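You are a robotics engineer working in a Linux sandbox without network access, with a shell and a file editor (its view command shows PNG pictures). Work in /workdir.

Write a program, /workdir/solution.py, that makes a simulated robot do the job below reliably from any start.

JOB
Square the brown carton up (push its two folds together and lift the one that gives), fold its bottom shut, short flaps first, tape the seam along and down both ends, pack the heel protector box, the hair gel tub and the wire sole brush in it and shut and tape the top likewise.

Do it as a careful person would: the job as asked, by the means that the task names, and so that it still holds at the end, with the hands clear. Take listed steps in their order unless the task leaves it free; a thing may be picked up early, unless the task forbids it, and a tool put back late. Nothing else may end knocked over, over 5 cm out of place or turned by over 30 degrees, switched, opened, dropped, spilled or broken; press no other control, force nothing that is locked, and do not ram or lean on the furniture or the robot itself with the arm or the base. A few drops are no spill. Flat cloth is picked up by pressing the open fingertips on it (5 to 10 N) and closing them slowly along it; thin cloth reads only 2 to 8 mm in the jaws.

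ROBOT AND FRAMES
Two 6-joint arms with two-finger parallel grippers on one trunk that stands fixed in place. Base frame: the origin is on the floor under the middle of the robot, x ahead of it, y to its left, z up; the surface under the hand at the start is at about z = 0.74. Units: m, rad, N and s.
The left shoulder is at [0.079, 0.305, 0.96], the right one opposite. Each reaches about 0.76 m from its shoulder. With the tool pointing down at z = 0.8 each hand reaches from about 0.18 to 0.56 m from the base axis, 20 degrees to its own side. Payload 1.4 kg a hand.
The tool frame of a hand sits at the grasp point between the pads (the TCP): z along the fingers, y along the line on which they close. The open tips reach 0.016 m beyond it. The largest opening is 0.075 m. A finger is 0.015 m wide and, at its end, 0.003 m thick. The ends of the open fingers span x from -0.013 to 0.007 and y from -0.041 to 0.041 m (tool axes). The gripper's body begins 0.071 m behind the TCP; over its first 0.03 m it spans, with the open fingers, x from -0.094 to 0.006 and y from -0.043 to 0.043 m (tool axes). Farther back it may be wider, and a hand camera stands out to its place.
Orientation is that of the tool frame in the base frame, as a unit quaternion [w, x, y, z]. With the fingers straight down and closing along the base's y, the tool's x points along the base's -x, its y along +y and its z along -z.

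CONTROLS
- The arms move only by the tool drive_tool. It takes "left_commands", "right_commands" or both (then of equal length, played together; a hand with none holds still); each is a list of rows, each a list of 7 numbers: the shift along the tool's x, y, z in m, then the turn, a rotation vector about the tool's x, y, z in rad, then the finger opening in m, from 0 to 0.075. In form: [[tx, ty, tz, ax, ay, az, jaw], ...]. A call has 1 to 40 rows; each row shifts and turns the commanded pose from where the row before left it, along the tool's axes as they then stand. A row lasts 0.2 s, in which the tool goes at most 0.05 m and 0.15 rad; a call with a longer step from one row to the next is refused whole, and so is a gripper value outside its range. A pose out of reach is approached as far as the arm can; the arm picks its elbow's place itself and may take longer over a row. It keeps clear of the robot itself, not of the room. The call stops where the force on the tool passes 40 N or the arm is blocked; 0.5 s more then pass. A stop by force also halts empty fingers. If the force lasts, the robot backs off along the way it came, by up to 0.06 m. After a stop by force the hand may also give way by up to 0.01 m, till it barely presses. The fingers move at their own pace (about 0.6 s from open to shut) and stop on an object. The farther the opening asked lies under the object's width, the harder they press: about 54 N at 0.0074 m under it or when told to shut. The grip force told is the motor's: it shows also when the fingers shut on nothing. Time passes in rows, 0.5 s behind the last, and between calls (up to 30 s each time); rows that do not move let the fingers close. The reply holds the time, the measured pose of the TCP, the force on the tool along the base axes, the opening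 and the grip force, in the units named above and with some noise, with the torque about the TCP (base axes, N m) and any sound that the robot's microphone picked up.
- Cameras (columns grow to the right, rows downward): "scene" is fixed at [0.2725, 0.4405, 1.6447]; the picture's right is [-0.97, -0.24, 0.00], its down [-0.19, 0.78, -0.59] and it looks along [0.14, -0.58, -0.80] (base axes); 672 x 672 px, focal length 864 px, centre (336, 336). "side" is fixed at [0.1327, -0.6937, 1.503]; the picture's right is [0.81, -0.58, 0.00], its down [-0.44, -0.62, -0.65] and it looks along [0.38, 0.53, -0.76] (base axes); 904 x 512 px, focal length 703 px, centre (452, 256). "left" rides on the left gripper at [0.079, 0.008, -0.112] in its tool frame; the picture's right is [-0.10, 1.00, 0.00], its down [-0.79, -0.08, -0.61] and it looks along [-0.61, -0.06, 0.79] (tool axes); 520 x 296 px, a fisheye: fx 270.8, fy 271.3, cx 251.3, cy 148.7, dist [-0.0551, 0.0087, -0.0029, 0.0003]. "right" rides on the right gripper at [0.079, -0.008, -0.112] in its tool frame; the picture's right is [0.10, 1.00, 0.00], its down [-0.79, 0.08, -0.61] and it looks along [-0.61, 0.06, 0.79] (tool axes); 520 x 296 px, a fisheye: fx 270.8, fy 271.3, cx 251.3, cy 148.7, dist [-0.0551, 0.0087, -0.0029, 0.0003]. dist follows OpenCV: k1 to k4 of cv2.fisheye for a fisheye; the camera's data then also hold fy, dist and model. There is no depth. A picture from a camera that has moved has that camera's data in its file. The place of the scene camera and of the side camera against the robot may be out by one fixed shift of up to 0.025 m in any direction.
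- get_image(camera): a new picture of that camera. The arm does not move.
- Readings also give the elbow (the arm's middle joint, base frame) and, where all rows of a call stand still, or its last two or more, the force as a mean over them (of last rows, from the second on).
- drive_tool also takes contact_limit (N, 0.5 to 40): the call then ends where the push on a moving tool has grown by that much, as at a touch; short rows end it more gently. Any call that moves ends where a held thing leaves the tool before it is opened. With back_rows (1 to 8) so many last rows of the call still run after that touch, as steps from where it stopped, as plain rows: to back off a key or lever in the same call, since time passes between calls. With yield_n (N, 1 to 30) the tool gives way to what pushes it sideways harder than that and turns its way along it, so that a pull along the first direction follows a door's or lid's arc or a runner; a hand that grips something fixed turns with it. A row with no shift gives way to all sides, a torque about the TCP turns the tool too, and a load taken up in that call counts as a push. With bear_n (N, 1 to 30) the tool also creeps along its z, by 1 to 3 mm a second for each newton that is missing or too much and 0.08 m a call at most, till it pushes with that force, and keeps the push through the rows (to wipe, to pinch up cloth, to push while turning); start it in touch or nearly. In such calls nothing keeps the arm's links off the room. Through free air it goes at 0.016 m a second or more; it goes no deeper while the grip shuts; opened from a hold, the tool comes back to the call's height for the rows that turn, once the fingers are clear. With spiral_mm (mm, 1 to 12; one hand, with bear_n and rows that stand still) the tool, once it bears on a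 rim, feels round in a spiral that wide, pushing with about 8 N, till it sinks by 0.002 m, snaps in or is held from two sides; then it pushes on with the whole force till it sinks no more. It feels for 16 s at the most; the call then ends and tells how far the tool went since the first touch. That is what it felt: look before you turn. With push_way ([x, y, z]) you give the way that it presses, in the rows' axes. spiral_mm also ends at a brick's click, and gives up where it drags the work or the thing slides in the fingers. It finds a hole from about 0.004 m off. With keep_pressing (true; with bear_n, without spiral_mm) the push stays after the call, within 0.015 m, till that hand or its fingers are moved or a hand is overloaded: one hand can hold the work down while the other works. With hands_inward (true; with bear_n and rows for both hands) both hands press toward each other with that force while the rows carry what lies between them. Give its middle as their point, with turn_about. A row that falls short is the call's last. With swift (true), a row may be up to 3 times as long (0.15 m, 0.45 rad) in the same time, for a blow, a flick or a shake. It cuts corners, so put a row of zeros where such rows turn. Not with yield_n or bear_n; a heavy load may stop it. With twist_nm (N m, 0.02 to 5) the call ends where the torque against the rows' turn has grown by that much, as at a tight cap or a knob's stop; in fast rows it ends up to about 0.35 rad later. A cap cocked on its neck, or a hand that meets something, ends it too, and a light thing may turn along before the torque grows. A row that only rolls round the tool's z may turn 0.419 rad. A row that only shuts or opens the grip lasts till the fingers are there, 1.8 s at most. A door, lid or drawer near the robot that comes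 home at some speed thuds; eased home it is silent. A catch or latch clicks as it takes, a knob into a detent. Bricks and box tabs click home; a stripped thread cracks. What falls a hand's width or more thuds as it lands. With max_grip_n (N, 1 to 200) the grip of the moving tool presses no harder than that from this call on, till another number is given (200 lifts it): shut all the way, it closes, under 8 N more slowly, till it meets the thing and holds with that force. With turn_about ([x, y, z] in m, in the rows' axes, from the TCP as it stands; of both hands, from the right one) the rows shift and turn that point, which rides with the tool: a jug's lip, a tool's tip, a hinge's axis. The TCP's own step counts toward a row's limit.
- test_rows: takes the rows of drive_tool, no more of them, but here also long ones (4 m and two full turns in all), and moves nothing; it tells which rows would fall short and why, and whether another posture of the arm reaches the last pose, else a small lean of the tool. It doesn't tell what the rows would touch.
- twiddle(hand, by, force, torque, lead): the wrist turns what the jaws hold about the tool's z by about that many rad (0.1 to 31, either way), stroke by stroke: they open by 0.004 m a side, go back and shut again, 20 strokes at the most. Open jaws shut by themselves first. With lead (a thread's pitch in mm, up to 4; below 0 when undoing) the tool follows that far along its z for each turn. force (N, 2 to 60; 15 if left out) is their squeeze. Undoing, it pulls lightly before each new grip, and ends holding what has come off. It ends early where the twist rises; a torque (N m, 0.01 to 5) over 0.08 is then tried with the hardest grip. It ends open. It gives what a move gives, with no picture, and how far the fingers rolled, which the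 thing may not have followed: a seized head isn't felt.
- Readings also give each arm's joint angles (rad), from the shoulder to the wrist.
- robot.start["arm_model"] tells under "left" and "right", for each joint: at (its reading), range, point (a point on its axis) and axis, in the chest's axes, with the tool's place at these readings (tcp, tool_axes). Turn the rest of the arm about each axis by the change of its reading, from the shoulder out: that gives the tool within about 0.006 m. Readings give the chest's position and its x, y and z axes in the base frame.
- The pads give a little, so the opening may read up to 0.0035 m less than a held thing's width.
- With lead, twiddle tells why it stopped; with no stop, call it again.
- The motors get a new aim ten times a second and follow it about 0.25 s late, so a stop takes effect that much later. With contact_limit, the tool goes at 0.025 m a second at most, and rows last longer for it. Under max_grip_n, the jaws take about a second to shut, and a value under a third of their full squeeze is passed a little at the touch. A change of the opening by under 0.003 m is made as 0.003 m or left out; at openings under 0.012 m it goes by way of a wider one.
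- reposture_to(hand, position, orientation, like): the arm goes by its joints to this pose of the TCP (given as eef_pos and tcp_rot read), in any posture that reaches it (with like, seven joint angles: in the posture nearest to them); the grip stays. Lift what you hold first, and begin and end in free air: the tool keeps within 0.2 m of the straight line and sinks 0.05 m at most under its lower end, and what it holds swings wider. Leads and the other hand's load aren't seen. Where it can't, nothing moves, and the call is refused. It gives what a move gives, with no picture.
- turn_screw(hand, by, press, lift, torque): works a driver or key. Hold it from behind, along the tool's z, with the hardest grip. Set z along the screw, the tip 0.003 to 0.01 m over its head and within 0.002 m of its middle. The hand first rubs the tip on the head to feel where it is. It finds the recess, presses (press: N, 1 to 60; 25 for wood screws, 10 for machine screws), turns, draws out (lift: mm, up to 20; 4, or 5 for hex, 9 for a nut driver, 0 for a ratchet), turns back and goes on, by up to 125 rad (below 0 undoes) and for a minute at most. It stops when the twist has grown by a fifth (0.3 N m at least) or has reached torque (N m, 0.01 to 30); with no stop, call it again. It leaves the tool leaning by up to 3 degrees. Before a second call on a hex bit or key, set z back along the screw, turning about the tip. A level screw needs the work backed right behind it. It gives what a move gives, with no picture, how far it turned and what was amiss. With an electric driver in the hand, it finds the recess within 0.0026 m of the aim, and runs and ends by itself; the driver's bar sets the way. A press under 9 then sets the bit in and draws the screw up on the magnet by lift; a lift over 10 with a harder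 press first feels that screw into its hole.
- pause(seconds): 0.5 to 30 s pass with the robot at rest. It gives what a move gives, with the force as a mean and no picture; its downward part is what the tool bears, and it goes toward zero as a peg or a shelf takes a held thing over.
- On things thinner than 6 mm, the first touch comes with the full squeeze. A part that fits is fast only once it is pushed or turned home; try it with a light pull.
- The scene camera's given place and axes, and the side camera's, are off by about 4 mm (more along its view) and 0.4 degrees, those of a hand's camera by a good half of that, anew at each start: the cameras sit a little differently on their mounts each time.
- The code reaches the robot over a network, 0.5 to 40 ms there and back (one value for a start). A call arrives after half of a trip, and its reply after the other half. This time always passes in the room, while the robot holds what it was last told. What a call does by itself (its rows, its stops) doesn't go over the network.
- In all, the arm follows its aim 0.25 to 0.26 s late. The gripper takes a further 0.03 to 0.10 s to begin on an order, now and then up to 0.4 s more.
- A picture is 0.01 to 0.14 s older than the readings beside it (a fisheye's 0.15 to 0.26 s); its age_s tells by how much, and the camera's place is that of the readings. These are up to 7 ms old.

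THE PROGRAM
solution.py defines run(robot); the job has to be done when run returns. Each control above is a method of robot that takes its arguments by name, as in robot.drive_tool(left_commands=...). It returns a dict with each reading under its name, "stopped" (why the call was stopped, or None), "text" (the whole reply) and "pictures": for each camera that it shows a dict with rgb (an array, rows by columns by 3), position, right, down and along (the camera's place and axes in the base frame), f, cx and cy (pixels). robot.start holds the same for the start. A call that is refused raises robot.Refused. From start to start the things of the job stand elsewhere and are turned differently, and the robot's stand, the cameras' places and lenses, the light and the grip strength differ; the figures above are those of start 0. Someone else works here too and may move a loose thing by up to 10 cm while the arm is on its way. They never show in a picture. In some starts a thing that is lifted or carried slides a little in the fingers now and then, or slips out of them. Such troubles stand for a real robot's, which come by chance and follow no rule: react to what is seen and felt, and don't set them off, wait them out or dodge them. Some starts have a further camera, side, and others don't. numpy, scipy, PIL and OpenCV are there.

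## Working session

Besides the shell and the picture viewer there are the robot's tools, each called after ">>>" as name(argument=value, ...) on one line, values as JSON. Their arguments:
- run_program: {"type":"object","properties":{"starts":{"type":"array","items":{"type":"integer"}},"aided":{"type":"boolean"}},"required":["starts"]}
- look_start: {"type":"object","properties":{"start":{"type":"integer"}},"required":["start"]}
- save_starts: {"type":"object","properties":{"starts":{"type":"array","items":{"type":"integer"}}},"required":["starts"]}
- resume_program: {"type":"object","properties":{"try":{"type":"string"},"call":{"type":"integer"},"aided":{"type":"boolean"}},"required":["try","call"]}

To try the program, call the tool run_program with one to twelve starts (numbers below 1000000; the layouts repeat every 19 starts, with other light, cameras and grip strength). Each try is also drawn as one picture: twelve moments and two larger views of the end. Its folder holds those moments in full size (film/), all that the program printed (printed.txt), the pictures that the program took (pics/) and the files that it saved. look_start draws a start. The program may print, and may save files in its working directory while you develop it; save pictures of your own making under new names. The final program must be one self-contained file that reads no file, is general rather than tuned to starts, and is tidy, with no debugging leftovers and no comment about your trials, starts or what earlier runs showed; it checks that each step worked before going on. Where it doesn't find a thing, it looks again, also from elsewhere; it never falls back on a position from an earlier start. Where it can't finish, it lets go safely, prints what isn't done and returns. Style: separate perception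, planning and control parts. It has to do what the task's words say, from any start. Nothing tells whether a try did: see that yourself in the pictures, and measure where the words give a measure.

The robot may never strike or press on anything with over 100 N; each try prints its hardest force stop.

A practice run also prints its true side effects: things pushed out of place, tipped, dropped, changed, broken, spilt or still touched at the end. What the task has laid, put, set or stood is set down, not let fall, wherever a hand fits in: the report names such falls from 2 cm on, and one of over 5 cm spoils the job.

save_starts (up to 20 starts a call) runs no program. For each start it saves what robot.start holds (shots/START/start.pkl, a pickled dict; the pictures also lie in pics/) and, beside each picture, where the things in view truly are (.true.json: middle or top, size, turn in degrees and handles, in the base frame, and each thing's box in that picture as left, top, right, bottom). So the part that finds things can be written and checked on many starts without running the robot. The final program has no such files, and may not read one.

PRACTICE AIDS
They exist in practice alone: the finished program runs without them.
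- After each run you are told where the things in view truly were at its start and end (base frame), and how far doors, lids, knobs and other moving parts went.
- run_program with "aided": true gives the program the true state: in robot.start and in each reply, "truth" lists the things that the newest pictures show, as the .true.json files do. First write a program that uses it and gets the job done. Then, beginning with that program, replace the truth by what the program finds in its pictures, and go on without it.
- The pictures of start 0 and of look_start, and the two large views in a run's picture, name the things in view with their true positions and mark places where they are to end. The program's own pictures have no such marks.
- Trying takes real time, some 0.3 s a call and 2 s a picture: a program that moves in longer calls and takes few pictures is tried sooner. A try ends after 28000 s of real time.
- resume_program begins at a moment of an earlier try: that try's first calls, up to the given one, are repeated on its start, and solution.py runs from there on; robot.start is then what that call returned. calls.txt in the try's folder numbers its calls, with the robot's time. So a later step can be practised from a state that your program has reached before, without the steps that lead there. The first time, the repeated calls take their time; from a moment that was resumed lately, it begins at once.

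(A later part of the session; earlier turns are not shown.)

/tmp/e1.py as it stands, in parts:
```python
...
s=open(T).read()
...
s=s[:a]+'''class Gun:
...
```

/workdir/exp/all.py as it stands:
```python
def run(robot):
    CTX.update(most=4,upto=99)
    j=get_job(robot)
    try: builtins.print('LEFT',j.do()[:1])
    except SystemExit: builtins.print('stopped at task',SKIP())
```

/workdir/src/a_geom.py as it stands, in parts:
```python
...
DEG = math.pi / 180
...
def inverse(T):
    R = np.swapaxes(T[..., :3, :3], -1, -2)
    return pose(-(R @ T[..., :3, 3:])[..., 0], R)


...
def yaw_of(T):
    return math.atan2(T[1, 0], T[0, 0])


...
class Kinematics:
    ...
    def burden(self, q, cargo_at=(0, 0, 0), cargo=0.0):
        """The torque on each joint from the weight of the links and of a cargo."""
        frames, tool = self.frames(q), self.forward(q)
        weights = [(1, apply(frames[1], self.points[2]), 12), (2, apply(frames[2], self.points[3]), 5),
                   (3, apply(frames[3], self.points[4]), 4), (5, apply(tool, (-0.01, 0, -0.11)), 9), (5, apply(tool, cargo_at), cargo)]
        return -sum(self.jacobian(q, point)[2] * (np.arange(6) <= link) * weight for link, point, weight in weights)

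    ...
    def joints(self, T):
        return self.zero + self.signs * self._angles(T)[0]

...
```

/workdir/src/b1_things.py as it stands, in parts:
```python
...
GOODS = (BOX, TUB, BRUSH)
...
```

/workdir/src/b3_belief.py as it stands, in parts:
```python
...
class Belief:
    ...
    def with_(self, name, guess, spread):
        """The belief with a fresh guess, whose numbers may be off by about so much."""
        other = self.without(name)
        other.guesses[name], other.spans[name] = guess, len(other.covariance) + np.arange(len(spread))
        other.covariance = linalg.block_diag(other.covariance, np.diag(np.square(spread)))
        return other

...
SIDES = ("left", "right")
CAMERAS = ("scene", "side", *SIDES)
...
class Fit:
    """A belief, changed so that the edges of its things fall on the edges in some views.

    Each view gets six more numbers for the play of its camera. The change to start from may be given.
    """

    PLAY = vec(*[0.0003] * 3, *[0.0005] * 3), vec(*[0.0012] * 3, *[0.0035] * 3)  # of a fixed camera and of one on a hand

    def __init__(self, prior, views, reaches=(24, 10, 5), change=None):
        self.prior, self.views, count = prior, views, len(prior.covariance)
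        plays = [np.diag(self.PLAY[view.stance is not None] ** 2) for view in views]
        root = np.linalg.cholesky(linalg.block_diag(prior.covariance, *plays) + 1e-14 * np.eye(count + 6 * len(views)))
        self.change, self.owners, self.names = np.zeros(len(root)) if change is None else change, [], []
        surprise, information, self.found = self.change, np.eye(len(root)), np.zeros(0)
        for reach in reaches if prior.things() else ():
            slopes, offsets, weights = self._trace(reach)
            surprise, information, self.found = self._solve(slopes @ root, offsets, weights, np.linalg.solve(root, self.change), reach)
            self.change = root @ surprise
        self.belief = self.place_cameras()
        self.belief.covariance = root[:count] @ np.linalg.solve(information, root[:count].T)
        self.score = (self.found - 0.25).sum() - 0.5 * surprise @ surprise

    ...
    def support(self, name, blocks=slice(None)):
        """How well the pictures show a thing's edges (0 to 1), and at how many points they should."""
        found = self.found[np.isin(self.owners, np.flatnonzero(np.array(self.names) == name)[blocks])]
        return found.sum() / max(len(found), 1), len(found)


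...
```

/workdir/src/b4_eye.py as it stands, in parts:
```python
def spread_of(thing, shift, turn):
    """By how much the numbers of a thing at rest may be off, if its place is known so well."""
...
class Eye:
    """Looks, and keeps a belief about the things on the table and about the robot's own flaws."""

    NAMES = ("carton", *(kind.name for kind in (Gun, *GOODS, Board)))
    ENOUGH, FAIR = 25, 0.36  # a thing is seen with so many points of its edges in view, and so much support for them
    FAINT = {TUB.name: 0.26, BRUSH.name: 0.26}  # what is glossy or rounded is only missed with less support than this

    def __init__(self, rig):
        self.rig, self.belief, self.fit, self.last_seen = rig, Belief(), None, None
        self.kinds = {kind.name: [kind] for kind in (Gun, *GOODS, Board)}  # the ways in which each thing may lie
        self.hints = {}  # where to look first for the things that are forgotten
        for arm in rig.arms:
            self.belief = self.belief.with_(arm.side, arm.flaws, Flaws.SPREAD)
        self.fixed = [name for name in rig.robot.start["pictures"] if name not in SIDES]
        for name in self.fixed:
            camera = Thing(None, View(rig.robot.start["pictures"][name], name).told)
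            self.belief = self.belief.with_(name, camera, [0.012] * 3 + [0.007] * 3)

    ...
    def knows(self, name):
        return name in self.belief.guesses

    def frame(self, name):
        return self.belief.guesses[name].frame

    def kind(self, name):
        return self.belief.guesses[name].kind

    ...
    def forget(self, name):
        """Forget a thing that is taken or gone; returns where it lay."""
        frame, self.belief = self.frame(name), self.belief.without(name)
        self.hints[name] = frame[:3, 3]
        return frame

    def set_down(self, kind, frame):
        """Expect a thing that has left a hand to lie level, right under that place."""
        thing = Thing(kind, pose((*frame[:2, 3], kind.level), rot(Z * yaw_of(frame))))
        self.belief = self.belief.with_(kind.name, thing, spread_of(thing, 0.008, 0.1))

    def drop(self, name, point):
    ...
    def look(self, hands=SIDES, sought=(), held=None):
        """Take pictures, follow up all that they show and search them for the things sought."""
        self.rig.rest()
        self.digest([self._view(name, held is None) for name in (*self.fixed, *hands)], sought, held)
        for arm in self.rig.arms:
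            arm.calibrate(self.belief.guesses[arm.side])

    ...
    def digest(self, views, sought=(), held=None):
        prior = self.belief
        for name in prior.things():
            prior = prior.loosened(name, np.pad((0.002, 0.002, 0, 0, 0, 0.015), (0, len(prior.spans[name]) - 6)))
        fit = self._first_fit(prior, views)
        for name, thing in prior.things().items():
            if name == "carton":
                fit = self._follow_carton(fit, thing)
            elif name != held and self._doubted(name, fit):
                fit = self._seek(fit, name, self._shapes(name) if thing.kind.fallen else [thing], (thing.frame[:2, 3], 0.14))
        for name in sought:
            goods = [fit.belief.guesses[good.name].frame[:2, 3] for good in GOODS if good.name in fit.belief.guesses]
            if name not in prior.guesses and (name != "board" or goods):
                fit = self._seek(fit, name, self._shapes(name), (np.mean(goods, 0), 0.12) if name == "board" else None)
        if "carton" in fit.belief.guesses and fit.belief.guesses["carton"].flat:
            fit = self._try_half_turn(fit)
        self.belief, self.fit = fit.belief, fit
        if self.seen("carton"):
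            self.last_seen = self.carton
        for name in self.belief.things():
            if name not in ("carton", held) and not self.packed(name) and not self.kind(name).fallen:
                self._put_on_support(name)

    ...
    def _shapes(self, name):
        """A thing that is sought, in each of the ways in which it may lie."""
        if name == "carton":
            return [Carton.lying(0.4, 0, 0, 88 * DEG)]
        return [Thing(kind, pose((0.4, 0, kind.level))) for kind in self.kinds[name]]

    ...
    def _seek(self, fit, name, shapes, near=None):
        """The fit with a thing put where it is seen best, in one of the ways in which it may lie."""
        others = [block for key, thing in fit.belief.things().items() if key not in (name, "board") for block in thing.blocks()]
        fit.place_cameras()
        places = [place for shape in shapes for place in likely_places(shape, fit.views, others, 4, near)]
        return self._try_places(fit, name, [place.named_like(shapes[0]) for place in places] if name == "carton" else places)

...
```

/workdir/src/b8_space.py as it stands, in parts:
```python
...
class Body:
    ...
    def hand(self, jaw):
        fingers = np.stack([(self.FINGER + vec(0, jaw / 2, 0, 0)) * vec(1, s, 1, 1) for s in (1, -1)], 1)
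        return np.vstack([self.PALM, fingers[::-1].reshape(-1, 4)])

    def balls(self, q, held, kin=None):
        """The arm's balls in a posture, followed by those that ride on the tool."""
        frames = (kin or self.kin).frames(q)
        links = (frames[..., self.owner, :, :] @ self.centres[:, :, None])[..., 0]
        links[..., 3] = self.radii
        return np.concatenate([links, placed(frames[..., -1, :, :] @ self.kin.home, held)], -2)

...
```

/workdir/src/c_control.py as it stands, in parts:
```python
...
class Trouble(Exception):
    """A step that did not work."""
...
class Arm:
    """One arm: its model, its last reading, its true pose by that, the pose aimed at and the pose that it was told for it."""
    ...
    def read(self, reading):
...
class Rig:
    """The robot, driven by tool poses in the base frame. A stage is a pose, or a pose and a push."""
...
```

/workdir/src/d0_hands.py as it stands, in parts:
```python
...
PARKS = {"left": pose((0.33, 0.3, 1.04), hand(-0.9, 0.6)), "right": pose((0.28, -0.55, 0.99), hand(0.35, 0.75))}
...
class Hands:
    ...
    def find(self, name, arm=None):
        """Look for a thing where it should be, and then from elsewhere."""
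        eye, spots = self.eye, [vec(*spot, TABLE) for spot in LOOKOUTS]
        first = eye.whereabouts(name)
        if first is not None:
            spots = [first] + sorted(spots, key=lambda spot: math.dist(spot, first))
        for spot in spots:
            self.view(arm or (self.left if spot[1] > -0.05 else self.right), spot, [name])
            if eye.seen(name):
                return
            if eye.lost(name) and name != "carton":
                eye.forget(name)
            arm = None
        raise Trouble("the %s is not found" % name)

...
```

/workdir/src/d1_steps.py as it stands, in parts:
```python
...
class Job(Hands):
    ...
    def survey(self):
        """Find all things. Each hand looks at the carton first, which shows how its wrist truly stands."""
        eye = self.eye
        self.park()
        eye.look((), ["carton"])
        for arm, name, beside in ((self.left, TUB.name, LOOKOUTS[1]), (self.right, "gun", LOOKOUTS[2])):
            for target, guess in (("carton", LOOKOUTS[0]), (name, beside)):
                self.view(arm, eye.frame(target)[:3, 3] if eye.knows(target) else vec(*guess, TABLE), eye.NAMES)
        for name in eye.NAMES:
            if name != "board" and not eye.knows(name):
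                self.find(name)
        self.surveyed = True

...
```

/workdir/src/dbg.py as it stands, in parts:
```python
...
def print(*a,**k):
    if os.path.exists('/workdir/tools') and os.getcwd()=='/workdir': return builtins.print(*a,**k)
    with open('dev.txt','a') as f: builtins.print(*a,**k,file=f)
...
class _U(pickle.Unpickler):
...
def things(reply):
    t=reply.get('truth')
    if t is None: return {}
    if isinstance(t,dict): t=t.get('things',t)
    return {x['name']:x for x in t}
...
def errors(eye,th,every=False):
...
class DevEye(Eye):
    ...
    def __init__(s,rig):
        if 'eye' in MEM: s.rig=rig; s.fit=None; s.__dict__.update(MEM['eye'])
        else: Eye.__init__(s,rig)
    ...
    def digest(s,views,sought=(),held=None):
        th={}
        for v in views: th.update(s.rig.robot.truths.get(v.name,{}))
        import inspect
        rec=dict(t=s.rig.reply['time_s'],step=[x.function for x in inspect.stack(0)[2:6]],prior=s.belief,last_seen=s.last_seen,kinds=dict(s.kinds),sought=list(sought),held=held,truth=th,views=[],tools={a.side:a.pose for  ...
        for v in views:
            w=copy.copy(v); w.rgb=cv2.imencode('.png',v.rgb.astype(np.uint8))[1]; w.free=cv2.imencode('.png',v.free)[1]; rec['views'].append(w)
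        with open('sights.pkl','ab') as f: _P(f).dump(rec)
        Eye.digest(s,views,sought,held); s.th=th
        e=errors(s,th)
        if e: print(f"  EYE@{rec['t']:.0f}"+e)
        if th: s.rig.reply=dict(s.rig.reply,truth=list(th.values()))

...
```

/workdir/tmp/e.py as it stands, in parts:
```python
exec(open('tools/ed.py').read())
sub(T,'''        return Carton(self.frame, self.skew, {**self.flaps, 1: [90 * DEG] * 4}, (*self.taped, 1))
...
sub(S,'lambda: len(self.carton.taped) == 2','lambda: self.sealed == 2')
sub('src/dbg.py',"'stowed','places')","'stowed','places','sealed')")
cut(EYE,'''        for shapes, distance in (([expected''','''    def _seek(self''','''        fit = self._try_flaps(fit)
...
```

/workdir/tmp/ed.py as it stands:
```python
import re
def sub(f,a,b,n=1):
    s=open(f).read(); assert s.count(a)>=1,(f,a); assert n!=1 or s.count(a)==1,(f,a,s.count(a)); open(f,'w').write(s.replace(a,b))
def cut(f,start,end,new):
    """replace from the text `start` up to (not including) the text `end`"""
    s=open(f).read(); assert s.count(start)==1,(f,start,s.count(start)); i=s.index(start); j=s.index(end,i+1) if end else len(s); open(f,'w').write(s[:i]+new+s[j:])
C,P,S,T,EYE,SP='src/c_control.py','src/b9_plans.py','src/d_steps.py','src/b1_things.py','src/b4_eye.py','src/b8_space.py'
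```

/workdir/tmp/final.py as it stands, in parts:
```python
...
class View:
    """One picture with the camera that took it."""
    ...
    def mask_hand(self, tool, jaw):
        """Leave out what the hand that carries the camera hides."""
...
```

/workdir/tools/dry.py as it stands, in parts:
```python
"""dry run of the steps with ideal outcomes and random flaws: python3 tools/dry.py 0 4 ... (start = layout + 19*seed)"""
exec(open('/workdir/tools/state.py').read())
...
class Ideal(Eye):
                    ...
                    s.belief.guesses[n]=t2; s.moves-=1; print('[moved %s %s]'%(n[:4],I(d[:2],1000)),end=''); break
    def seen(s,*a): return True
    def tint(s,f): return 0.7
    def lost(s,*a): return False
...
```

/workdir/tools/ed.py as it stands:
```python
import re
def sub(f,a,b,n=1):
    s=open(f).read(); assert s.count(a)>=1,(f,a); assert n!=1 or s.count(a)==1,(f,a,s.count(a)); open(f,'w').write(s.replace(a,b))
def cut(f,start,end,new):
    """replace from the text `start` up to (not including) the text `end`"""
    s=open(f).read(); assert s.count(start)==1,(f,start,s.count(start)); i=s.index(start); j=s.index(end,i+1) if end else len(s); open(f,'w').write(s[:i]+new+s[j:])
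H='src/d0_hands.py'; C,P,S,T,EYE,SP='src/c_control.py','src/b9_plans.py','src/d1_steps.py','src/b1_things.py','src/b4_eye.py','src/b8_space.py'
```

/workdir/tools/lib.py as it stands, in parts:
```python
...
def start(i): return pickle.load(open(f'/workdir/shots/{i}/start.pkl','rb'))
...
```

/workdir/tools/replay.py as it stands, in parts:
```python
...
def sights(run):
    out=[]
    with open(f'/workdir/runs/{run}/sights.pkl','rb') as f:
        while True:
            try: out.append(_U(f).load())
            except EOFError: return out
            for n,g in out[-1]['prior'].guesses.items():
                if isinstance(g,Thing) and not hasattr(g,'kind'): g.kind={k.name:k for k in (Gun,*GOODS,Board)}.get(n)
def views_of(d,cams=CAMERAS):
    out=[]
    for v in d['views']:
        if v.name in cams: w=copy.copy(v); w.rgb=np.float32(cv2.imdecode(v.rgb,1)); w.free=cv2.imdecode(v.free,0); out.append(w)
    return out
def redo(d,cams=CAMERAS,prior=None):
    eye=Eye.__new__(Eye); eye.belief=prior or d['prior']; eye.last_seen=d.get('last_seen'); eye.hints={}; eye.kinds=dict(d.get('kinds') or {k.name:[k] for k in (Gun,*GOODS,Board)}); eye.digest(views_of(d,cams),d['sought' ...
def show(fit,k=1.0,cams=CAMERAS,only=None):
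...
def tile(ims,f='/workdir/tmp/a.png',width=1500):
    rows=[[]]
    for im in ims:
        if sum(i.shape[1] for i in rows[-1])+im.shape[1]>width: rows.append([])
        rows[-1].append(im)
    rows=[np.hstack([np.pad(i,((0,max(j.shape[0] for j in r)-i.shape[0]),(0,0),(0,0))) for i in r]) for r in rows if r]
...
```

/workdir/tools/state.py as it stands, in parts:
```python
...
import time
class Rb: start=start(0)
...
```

```bash
cd /workdir && cat > tools/redo.py <<'E'
"""looks of a dev-free run, rebuilt from its pictures"""
exec(open('/workdir/tools/replay.py').read().split("if __name__=='__main__':\n    L=")[0])
def looks_of(run):
    d=f'/workdir/runs/{run}/'; T={int(l.split()[0]):float(l.split()[1]) for l in open(d+'calls.txt') if l[0].isdigit()}; T[0]=0
    out=[]; last=-9
    for f in sorted(glob.glob(d+'pics/*.png'),key=lambda f:int(os.path.basename(f).split('_')[0])):
        n,cam=os.path.basename(f)[:-4].split('_'); n=int(n)
        if n-last>1: out.append(dict(t=T.get(n-1,0),n=n,pics={}))
        out[-1]['pics'][cam]=f; last=n
    return out
def picture(f): return dict(json.load(open(f[:-4]+'.json')),rgb=cv2.imread(f)[:,:,::-1])
def views_from(rig,look,mounts):
    views=[View(picture(f),c) for c,f in look['pics'].items()]
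    for v in views:
        for a in rig.arms:
            if a.side==v.name:
                a.reading=v.told@inverse(mounts[a.side]); a.q=a.flaws.nominal.joints(a.reading); a.stance=v.stance=a.q,a.kin.burden(a.q); v.mask_hand(a.reading,0.075)
    for v in views:
        for a in rig.arms:
            v.balls=np.vstack([v.balls,a.body.balls(a.q,a.body.hand(0.075))[:9 if a.side==v.name else None]+(0,0,0,0.008)])
    return views
def begin(run):
    L=looks_of(run); st=dict(start(0)); mounts={s:inverse(Arm(s,st,st['arm_model']).reading)@View(st['pictures'][s],s).told for s in SIDES}
    st['pictures']={c:picture(f) for c,f in L[0]['pics'].items()}
    class R: start=st
    rig=Rig(R); return L,rig,Eye(rig),mounts
E
cat > tmp/t83b.py <<'E'
exec(open('/workdir/tools/redo.py').read())
L,rig,eye,mounts=begin('111_start83')
def say(l): print(l['t'],l['n'],' '.join(f"{n[:4]}{I(t.frame[:3,3],1000)}{yaw_of(t.frame)/DEG:.0f}[{eye.fit.support(n)[0]:.2f} {eye.fit.support(n)[1]}]" for n,t in eye.belief.things().items()))
for i,l in enumerate(L[1:9]):
    eye.digest(views_from(rig,l,mounts),['carton'] if i==0 else eye.NAMES if i<5 else ()); say(l)
print([(l['t'],l['n']) for l in L if l['t']>480])
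E
python3 tmp/t83b.py
```

```text
6.0 5 cart(351 476 746)180[0.46 119]
11.0 9 cart(329 432 768)-180[0.43 265] gun(390 -561 769)-11[0.65 445] heel(446 21 747)-167[0.72 50] wire(175 -22 740)-94[0.52 30] boar(409 87 740)-171[0.55 125]
21.9 16 gun(388 -563 769)-11[0.63 439] heel(443 17 748)-167[0.72 123] wire(173 -27 740)-93[0.32 37] boar(406 84 740)-171[0.64 278] cart(328 460 776)-0[0.43 432] hair(367 80 748)40[0.60 109]
29.9 24 gun(388 -567 769)-11[0.69 514] heel(443 14 748)-167[0.65 67] wire(175 -29 740)-93[0.31 146] boar(406 80 740)-171[0.59 178] hair(367 78 748)40[0.61 85] cart(536 507 774)60[0.37 253]
34.4 30 gun(386 -568 769)-11[0.66 545] heel(442 13 748)-167[0.68 30] wire(174 -29 740)-93[0.24 114] boar(405 80 740)-171[0.72 67] hair(366 77 748)40[0.65 28] cart(456 460 800)177[0.42 401]
38.2 37 gun(386 -568 769)-11[0.55 424] heel(443 13 748)-167[0.80 61] wire(174 -30 740)-93[0.09 16] boar(406 80 740)-171[0.57 152] hair(366 77 748)40[0.68 44] cart(295 449 804)180[0.42 427]
41.9 42 gun(387 -568 769)-11[0.51 367] heel(443 13 748)-168[0.79 61] wire(175 -30 740)-93[0.00 0] boar(407 80 740)-171[0.51 144] hair(366 77 748)40[0.69 44] cart(483 405 855)-179[0.45 444]
65.6 58 heel(443 13 748)-168[0.71 82] boar(406 80 740)-171[0.56 181] hair(366 78 748)40[0.54 58] cart(484 405 855)-180[0.47 518] gun(392 -661 769)24[0.60 376] wire(173 -128 740)-94[0.56 40]
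[(488.9, 415), (512.9, 434), (516.9, 442), (533.5, 457), (543.2, 464), (546.7, 469), (561.2, 484), (570.4, 491), (579.7, 496), (586.8, 505), (590.3, 509), (604.9, 525), (611.4, 531), (621.5, 536), (633.0, 545), (634.9, 549), (650.3, 565), (664.6, 576), (678.8, 591), (696.0, 602), (707.4, 616), (721.9, 626), (734.5, 641), (748.7, 651), (763.3, 666), (777.1, 678), (791.3, 693), (806.3, 705), (820.6, 720), (835.5, 732), (850.8, 747), (865.1, 759), (879.4, 774), (894.0, 785), (909.4, 800)]
```

```bash
cd /workdir && sed -n 120,229p src/b3_belief.py; python3 - <<'E'
exec(open('tools/ed.py').read())
sub('tools/redo.py',"rig=Rig(R); return","rig=Rig(R)\n    for a in rig.arms: a.q=a.kin.joints(PARKS[a.side])\n    return")
sub('tmp/t83b.py',"L[1:9]","L[1:7]")
sub('tmp/t83b.py',"print([(l['t'],l['n']) for l in L if l['t']>480])","")
sub('tmp/t83b.py',"say(l)\n","say(l)\n    if i==1: tile(show(eye.fit,1))\n")
E
python3 tmp/t83b.py
```

```text
    def place_cameras(self):
        belief = self.prior.nudged(self.change)
        for view, play in zip(self.views, self.change[len(belief.covariance):].reshape(-1, 6)):
            view.pose = nudged(camera_pose(belief.guesses[view.name], view), play)
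        return belief

    def _trace(self, reach):
        """All edge points: their pixels for each number, and the offsets and weights of the edges near them."""
        belief = self.place_cameras()
        blocks, self.names, moves = [], [], []
        for name, thing in belief.things().items():
            own = thing.blocks()
            blocks += own
            self.names += [name] * len(own)
            moves.append(np.zeros((len(own), 6, len(self.change))))
            moves[-1][..., belief.spans[name]] = twists(frames_of, thing, len(belief.spans[name]))
        scenery, moves, slopes = Scenery(blocks), np.concatenate(moves), []
        self.traces = [Trace(view, scenery, reach) for view in self.views]
        for i, (view, trace) in enumerate(zip(self.views, self.traces)):
            span, camera = belief.spans[view.name], np.zeros(moves.shape[1:])
            camera[:, span] = twists(lambda guess: camera_pose(guess, view), belief.guesses[view.name], len(span))
            camera[:, len(belief.covariance) + 6 * i + np.arange(6)] = twists(lambda thing: thing.frame, Thing(None, view.pose), 6)
            slopes.append((np.hstack([trace.slopes, np.cross(trace.points, trace.slopes)])[:, None] @ (moves - camera)[trace.owners])[:, 0])
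        self.owners = np.concatenate([trace.owners for trace in self.traces])
        return np.vstack(slopes), np.vstack([t.offsets for t in self.traces]), np.vstack([t.weights for t in self.traces])

    @staticmethod
    def _solve(slopes, offsets, weights, surprise, reach):
        """Draw each point to the edges near it, first to all within its doubt and at last only to the nearest."""
        offsets = offsets + (slopes @ surprise)[:, None]
        doubt = np.minimum((slopes * slopes).sum(1), (0.6 * reach) ** 2)
        for _ in range(round(2.5 * math.log2(reach))):
            near = weights * np.exp(-0.5 * (offsets - (slopes @ surprise)[:, None]) ** 2 / (0.64 + doubt[:, None]))
            total = near.sum(1) + 1e-12
            pulls = slopes.T * (total / (total + 0.08) / (4 + 0.5 * doubt))
            information = pulls @ slopes + np.eye(len(surprise))
            surprise = np.linalg.solve(information, pulls @ ((near * offsets).sum(1) / total))
            doubt = doubt / 2
        found = (weights * np.exp(-0.5 * (offsets - (slopes @ surprise)[:, None]) ** 2 / 1.44)).sum(1)
        return surprise, information, np.minimum(found, 1)

    def support(self, name, blocks=slice(None)):
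        """How well the pictures show a thing's edges (0 to 1), and at how many points they should."""
        found = self.found[np.isin(self.owners, np.flatnonzero(np.array(self.names) == name)[blocks])]
        return found.sum() / max(len(found), 1), len(found)


CELL = 0.004
GROUND = np.stack(np.meshgrid(np.arange(0.08, 0.84, CELL), np.arange(-0.9, 0.64, CELL), indexing="ij"), -1)


def painted_cells(view, region, points, paints, others):
    """For points over a region of the ground's cells: whether the view shows them past the other blocks, and how like each paint."""
    shown = view.shows(points)
    if others:
        sight = points[shown] - view.place
        shown[shown] = Scenery(others).cast(view.place, unit(sight))[0] > np.linalg.norm(sight, axis=1) + 0.004
    pixels, visible = np.zeros(GROUND.shape), np.zeros(region.shape)
    pixels[region], visible[region] = view.project(points), shown
    colours = view.colours(pixels)
    likes = {paint: likeness(colours, paint) for paint in paints}
    if SLATE in likes and (likes[SLATE] * visible).max() > 0.5:
        bright = colours.sum(-1)
        likes[SLATE] *= np.clip(4 - 4 * bright / np.median(bright[likes[SLATE] * visible > 0.5]), 0, 1)
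    return visible, likes


def likely_places(thing, views, others, count, near=None):
    """The thing moved to the places on its level where its paints are seen best, apart from those of the other blocks.

    Where it is tall, a cell of the ground counts for it only if the paint is seen both high and low over that cell.
    """
    scenery = Scenery(thing.blocks())
    corners = apply(scenery.frames, Scenery.CORNERS * scenery.halves[:, None]).reshape(-1, 3)
    middle = vec(*thing.frame[:2, 3], (corners[:, 2].min() + corners[:, 2].max()) / 2)
    steps = CELL * np.arange(-1, 1.001, 1 / math.ceil(np.linalg.norm((corners - middle)[:, :2], axis=1).max() / CELL + 6))
    steps *= (len(steps) - 1) / 2
    plan = np.stack(np.meshgrid(steps, steps, [-8.0], indexing="ij"), -1).reshape(-1, 3)
    scenery.back *= (scenery.halves / (scenery.halves + CELL / 2))[:, :, None]
    which = scenery.cast(middle + 8 * Z, unit(plan))[1].reshape(len(steps), -1)
    body = ndimage.binary_fill_holes(which >= 0)
    paints = np.where(body, scenery.paints[np.maximum(which, 0)], -1)
    ring = ndimage.binary_dilation(body, iterations=5) & ~ndimage.binary_dilation(body)
    patterns = {paint: np.float32((paints == paint) / body.sum() - 0.7 * (paints == paint).sum() / body.sum() * ring / ring.sum())
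                for paint in np.unique(paints[paints > PLAIN])}

    region = np.ones(GROUND.shape[:2], bool) if near is None else np.linalg.norm(GROUND - near[0], axis=-1) < near[1] + steps[-1]
    points = np.column_stack([GROUND[region], np.full(region.sum(), middle[2])])
    tall = np.ptp(corners[:, 2]) / 2
    evidence, seen = dict.fromkeys(patterns, 0.0), 0.3
    for view in views:
        levels = [painted_cells(view, region, points + Z * h, patterns, others) for h in ((0.008 - tall, tall - 0.008) if tall > 0.035 else (0,))]
        visible = np.prod([shown for shown, _ in levels], 0)
        seen = seen + visible
        for paint in patterns:
            evidence[paint] += visible * (np.min([likes[paint] for _, likes in levels], 0) - 0.35)

    yaws, centre = np.arange(0, 360, 8), ((len(steps) - 1) / 2,) * 2
    scores = np.array([sum(cv2.filter2D(np.float32(evidence[paint] / seen), -1, cv2.warpAffine(
        pattern, cv2.getRotationMatrix2D(centre, float(yaw), 1), pattern.shape), borderType=cv2.BORDER_CONSTANT)
        for paint, pattern in patterns.items()) for yaw in yaws])
    if near is not None:
        scores[:, np.linalg.norm(GROUND - near[0], axis=-1) > near[1]] = -1
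    places = []
    while len(places) < count and scores.max() > 0.08:
        k, i, j = np.unravel_index(scores.argmax(), scores.shape)
        places.append(thing.moved(shifted(turn_about(middle, Z * yaws[k] * DEG) @ thing.frame, (*(GROUND[i, j] - middle[:2]), 0))))
        scores[np.abs(wrap((yaws - yaws[k]) * DEG)) < 0.6, max(i - 8, 0):i + 9, max(j - 8, 0):j + 9] = -1
    return places
6.0 5 cart(387 -262 745)-65[0.77 282]
11.0 9 cart(382 -268 746)-65[0.81 499] gun(391 -565 769)-11[0.63 448] heel(447 12 748)14[0.71 53] wire(178 -1 740)-92[0.46 34] boar(409 78 740)9[0.57 128]
21.9 16 cart(380 -267 746)-64[0.82 524] gun(389 -564 769)-11[0.63 441] heel(445 12 748)13[0.73 125] boar(408 80 740)9[0.64 277] wire(176 106 740)90[0.41 55] hair(368 76 748)-128[0.62 99]
29.9 24 cart(379 -270 746)-65[0.82 666] gun(389 -567 769)-11[0.68 519] heel(444 11 748)13[0.62 68] boar(408 77 740)9[0.59 176] hair(368 74 748)-128[0.62 90] wire(177 243 740)92[0.47 41]
34.4 30 cart(377 -270 746)-65[0.82 326] gun(387 -567 769)-11[0.67 548] heel(443 10 748)13[0.68 30] boar(406 78 740)9[0.74 67] hair(367 73 748)-128[0.62 29] wire(177 243 740)92[0.00 0]
38.2 37 cart(377 -270 746)-65[0.78 398] gun(386 -567 769)-11[0.54 428] heel(443 10 748)13[0.79 63] boar(407 77 740)9[0.56 154] hair(367 74 748)-128[0.70 50] wire(177 244 740)92[0.03 62]
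```

View /workdir/tmp/a.png

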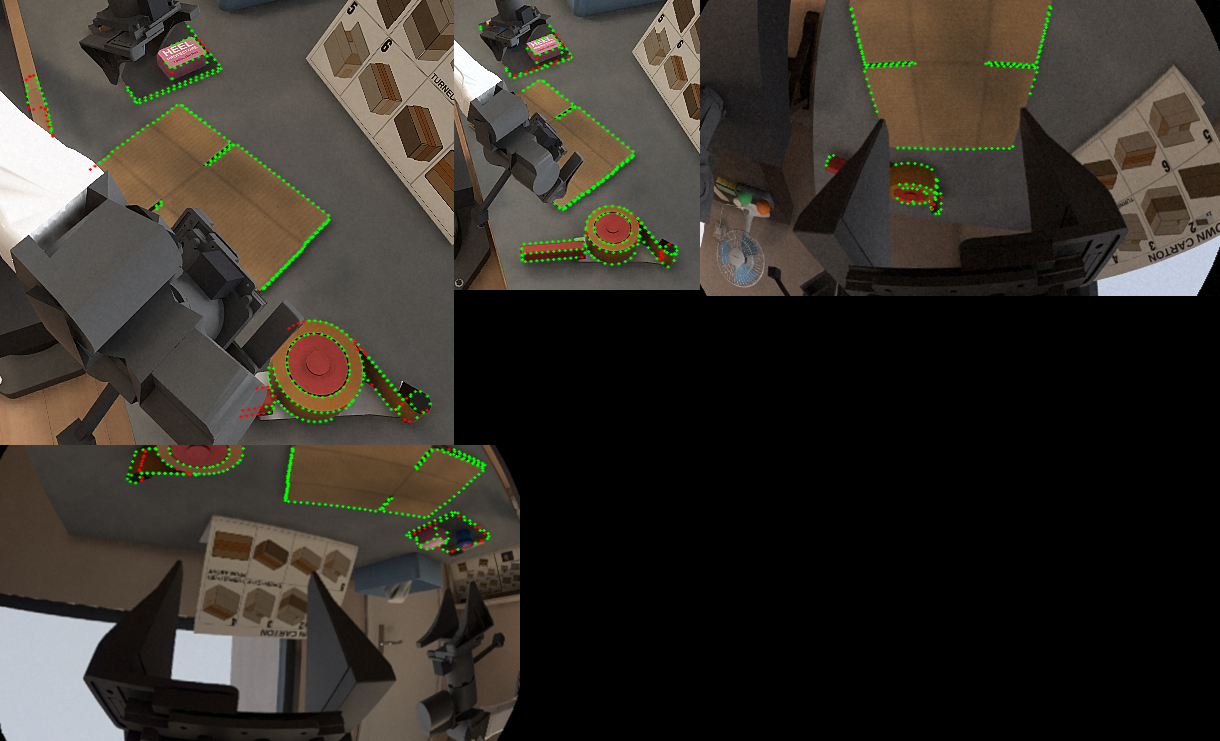

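```bash
cd /workdir && ls runs | tail -32 | tr '\n' ' '; python3 - <<'E'
exec(open('tools/ed.py').read())
sub('src/b3_belief.py','''        return found.sum() / max(len(found), 1), len(found)
''','''        return found.sum() / max(len(found), 1), len(found)

    def evidence(self, name):
        """How many more of a thing's edge points are found than would be by chance."""
        support, count = self.support(name)
        return (support - self.CHANCE) * count
''')
sub('src/b3_belief.py','(self.found - 0.25).sum()','(self.found - self.CHANCE).sum()')
sub('src/b3_belief.py','''  # of a fixed camera and of one on a hand
''','''  # of a fixed camera and of one on a hand
    CHANCE = 0.25
''')
sub(EYE,'''    FAINT = {''','''    SURE = 22  # with less evidence than this a thing may be a chance likeness
    FAINT = {''')
sub(EYE,'''        self.hints = {}  # where to look first for the things that are forgotten
''','''        self.hints = {}  # where to look first for the things that are forgotten
        self.proofs = {}  # the best evidence that there has been for each thing
''')
sub(EYE,'''    def frame(self, name):
''','''    def sure(self, name):
        return self.proofs.get(name, 0) >= self.SURE

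    def frame(self, name):
''')
sub(EYE,'''        self.hints[name] = frame[:3, 3]
        return frame''','''        self.hints[name], self.proofs[name] = frame[:3, 3], 0
        return frame''')
sub(EYE,'''        self.belief = self.belief.with_(kind.name, thing, spread_of(thing, 0.008, 0.1))
''','''        self.belief, self.proofs[kind.name] = self.belief.with_(kind.name, thing, spread_of(thing, 0.008, 0.1)), self.SURE
''')
sub(EYE,'''            if name not in prior.guesses and (name != "board" or goods):
                fit = self._seek(fit, name, self._shapes(name), (np.mean(goods, 0), 0.12) if name == "board" else None)
''','''            if not self.sure(name) and (name != "board" or goods):
                found = self._seek(fit, name, self._shapes(name), (np.mean(goods, 0), 0.12) if name == "board" else None)
                fit = found if found.evidence(name) > self.proofs.get(name, 0) else fit
''')
sub(EYE,'''        for name in self.belief.things():
            if name not in ("carton", held)''','''        for name in self.belief.things():
            self.proofs[name] = max(self.proofs.get(name, 0), fit.evidence(name))
            if name not in ("carton", held)''')
sub(H,'''        """Look for a thing where it should be, and then from elsewhere."""''','''        """Look for a thing where it should be, and then from elsewhere. A faint sighting counts only if there is no better one."""''')
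sub(H,'''            if eye.seen(name):
                return
''','''            if eye.seen(name) and eye.sure(name):
                return
''')
sub(H,'''        raise Trouble("the %s is not found" % name)''','''        if name == "carton" or not eye.knows(name):
            raise Trouble("the %s is not found" % name)''')
sub(S,'''if name != "board" and not eye.knows(name):''','''if name != "board" and not eye.sure(name):''')
sub('tools/replay.py',"eye.hints={};","eye.hints={}; eye.proofs=dict(d.get('proofs') or dict.fromkeys(eye.belief.things(),99));")
sub('src/dbg.py',"kinds=dict(s.kinds),","kinds=dict(s.kinds),proofs=dict(s.proofs),")
sub('src/dbg.py',"s.rig=rig; s.fit=None; s.__dict__","s.rig=rig; s.fit=None; s.proofs=dict.fromkeys(Eye.NAMES,99); s.__dict__")
sub('tools/dry.py',"    def seen(s,*a): return True","    def seen(s,*a): return True\n    def sure(s,n): return s.knows(n)")
E
cat > tmp/surv.py <<'E'
exec(open('/workdir/tools/replay.py').read().split("if __name__=='__main__':\n    L=")[0])
def first(run,k=5):
    out=[]
    with open(f'/workdir/runs/{run}/sights.pkl','rb') as f:
        for _ in range(k): out.append(_U(f).load())
    return out
for run in sys.argv[1:]:
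    L=first(run); cams=[c for c in CAMERAS if not (c=='side' and os.environ.get('NOSIDE'))]
    eye=Eye.__new__(Eye); eye.belief=L[0]['prior']; eye.last_seen=None; eye.hints={}; eye.proofs={}; eye.kinds={k.name:[k] for k in (Gun,*GOODS,Board)}; th={}; t0=time.time()
    for d in L: eye.digest(views_of(d,cams),d['sought'],d['held']); th.update(d['truth'])
    print(run,'side' in [v.name for v in L[0]['views']],' '.join(f'{n[:4]} {eye.proofs.get(n,0):.0f}' for n in Eye.NAMES),errors(eye,th),f'{time.time()-t0:.0f}s',flush=True)
E
python3 tmp/t83b.py; R=$(ls -d runs/10[0456]_start* | xargs -n1 basename); (python3 tmp/surv.py $(echo $R | cut -d' ' -f1-9) > tmp/s1.txt 2>&1 &  NOSIDE=1 python3 tmp/surv.py $(echo $R | cut -d' ' -f10-) > tmp/s2.txt 2>&1; wait); cat tmp/s1.txt tmp/s2.txt
```

```text
097_start20 097_start21 097_start23 098_start21 099_start21 100_start24 100_start25 100_start27 100_start28 100_start29 100_start30 101_start32 102_start32 103_start32 104_start33 104_start34 104_start35 104_start36 105_start22 105_start37 105_start45 105_start50 106_start41 106_start44 106_start56 106_start64 107_start44 108_start41 109_start41 110_start41 111_start49 111_start83 6.0 5 cart(387 -262 745)-65[0.77 282]
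11.0 9 cart(382 -268 746)-65[0.81 499] gun(391 -565 769)-11[0.63 448] heel(447 12 748)14[0.71 53] wire(178 -1 740)-92[0.46 34] boar(409 78 740)9[0.57 128]
21.9 16 cart(380 -268 746)-64[0.82 525] gun(390 -565 769)-11[0.63 442] heel(445 12 748)13[0.73 125] boar(408 79 740)9[0.70 253] hair(368 75 748)-128[0.62 111] wire(395 160 748)6[0.61 202]
29.9 24 cart(379 -270 746)-65[0.82 667] gun(389 -568 769)-11[0.68 518] heel(444 10 748)13[0.62 68] boar(408 77 740)9[0.67 156] hair(368 73 748)-128[0.66 89] wire(395 158 748)6[0.60 113]
34.4 30 cart(377 -270 746)-65[0.82 326] gun(387 -568 769)-11[0.66 550] heel(443 10 748)13[0.68 30] boar(407 77 740)9[0.89 54] hair(367 73 748)-128[0.63 29] wire(393 158 748)6[0.49 81]
38.2 37 cart(377 -270 746)-65[0.78 400] gun(386 -568 769)-11[0.54 429] heel(443 10 748)13[0.79 62] boar(407 76 740)9[0.64 135] hair(367 73 748)-128[0.72 50] wire(393 158 748)6[0.71 95]
100_start24 True cart 306 gun 229 heel 65 hair 49 wire 73 boar 138  69s
100_start25 True cart 455 gun 144 heel 61 hair 44 wire 69 boar 87  73s
100_start27 True cart 453 gun 174 heel 91 hair 48 wire 84 boar 154  56s
100_start28 True cart 303 gun 164 heel 91 hair 51 wire 71 boar 152  38s
100_start29 True cart 417 gun 154 heel 75 hair 43 wire 78 boar 142  47s
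100_start30 True cart 389 gun 152 heel 81 hair 42 wire 77 boar 113  34s
104_start33 True cart 428 gun 220 heel 70 hair 39 wire 67 boar 121  53s
104_start34 True cart 384 gun 170 heel 50 hair 48 wire 69 boar 139  45s
104_start35 True cart 367 gun 205 heel 62 hair 47 wire 70 boar 110  50s
104_start36 True cart 339 gun 112 heel 0 hair 0 wire 33 boar 31  C(-25 -26 0)0 sk0 (1 0 0 0)[0.79 544] gun(-23 -26 0)0[0.70 249] board(0 0 0)-90[0.91 2] 71s
105_start22 True cart 251 gun 151 heel 24 hair 20 wire 46 boar 55  63s
105_start37 True cart 270 gun 143 heel 33 hair 25 wire 49 boar 75  C(-4 0 0)1 sk0 (0 0 0 0)[0.73 384] 64s
105_start45 True cart 293 gun 143 heel 46 hair 40 wire 50 boar 74  52s
105_start50 True cart 303 gun 109 heel 41 hair 48 wire 79 boar 152  44s
106_start41 True cart 232 gun 168 heel 29 hair 22 wire 40 boar 54  47s
106_start44 True cart 270 gun 133 heel 50 hair 34 wire 53 boar 69  46s
106_start56 True cart 208 gun 120 heel 40 hair 38 wire 47 boar 80  52s
106_start64 True cart 285 gun 159 heel 42 hair 34 wire 37 boar 71  28s
```

```bash
cd /workdir && sed -i 's/SURE = 22 /SURE = 18 /' src/b4_eye.py && sed -i 's/most=4/most=7/' exp/all.py && timeout 100 python3 -u tools/dry.py 40 | cut -c1-200 && cat tools/mk.sh && tools/mk.sh exp/all.py; du -sh runs states; df -h /workdir | tail -1; uptime
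```

```text
40 (2 -2 -3) (1 0 -1) [relay heel][relay hair][relay wire][] 400 calls 680 s; cpu 21 
#!/bin/bash
# usage: mk.sh exp/foo.py  -> builds an experiment as solution.py
cd /workdir
cat $(ls src/[a-d]*_*.py | LC_ALL=C sort) src/dbg.py "$@" > solution.py
python3 -m py_compile solution.py
8.0G	runs
50M	states
/dev/vda        252G   10G   72G  13% /
 23:48:55 up 16:26,  0 users,  load average: 1.73, 2.68, 1.67
```

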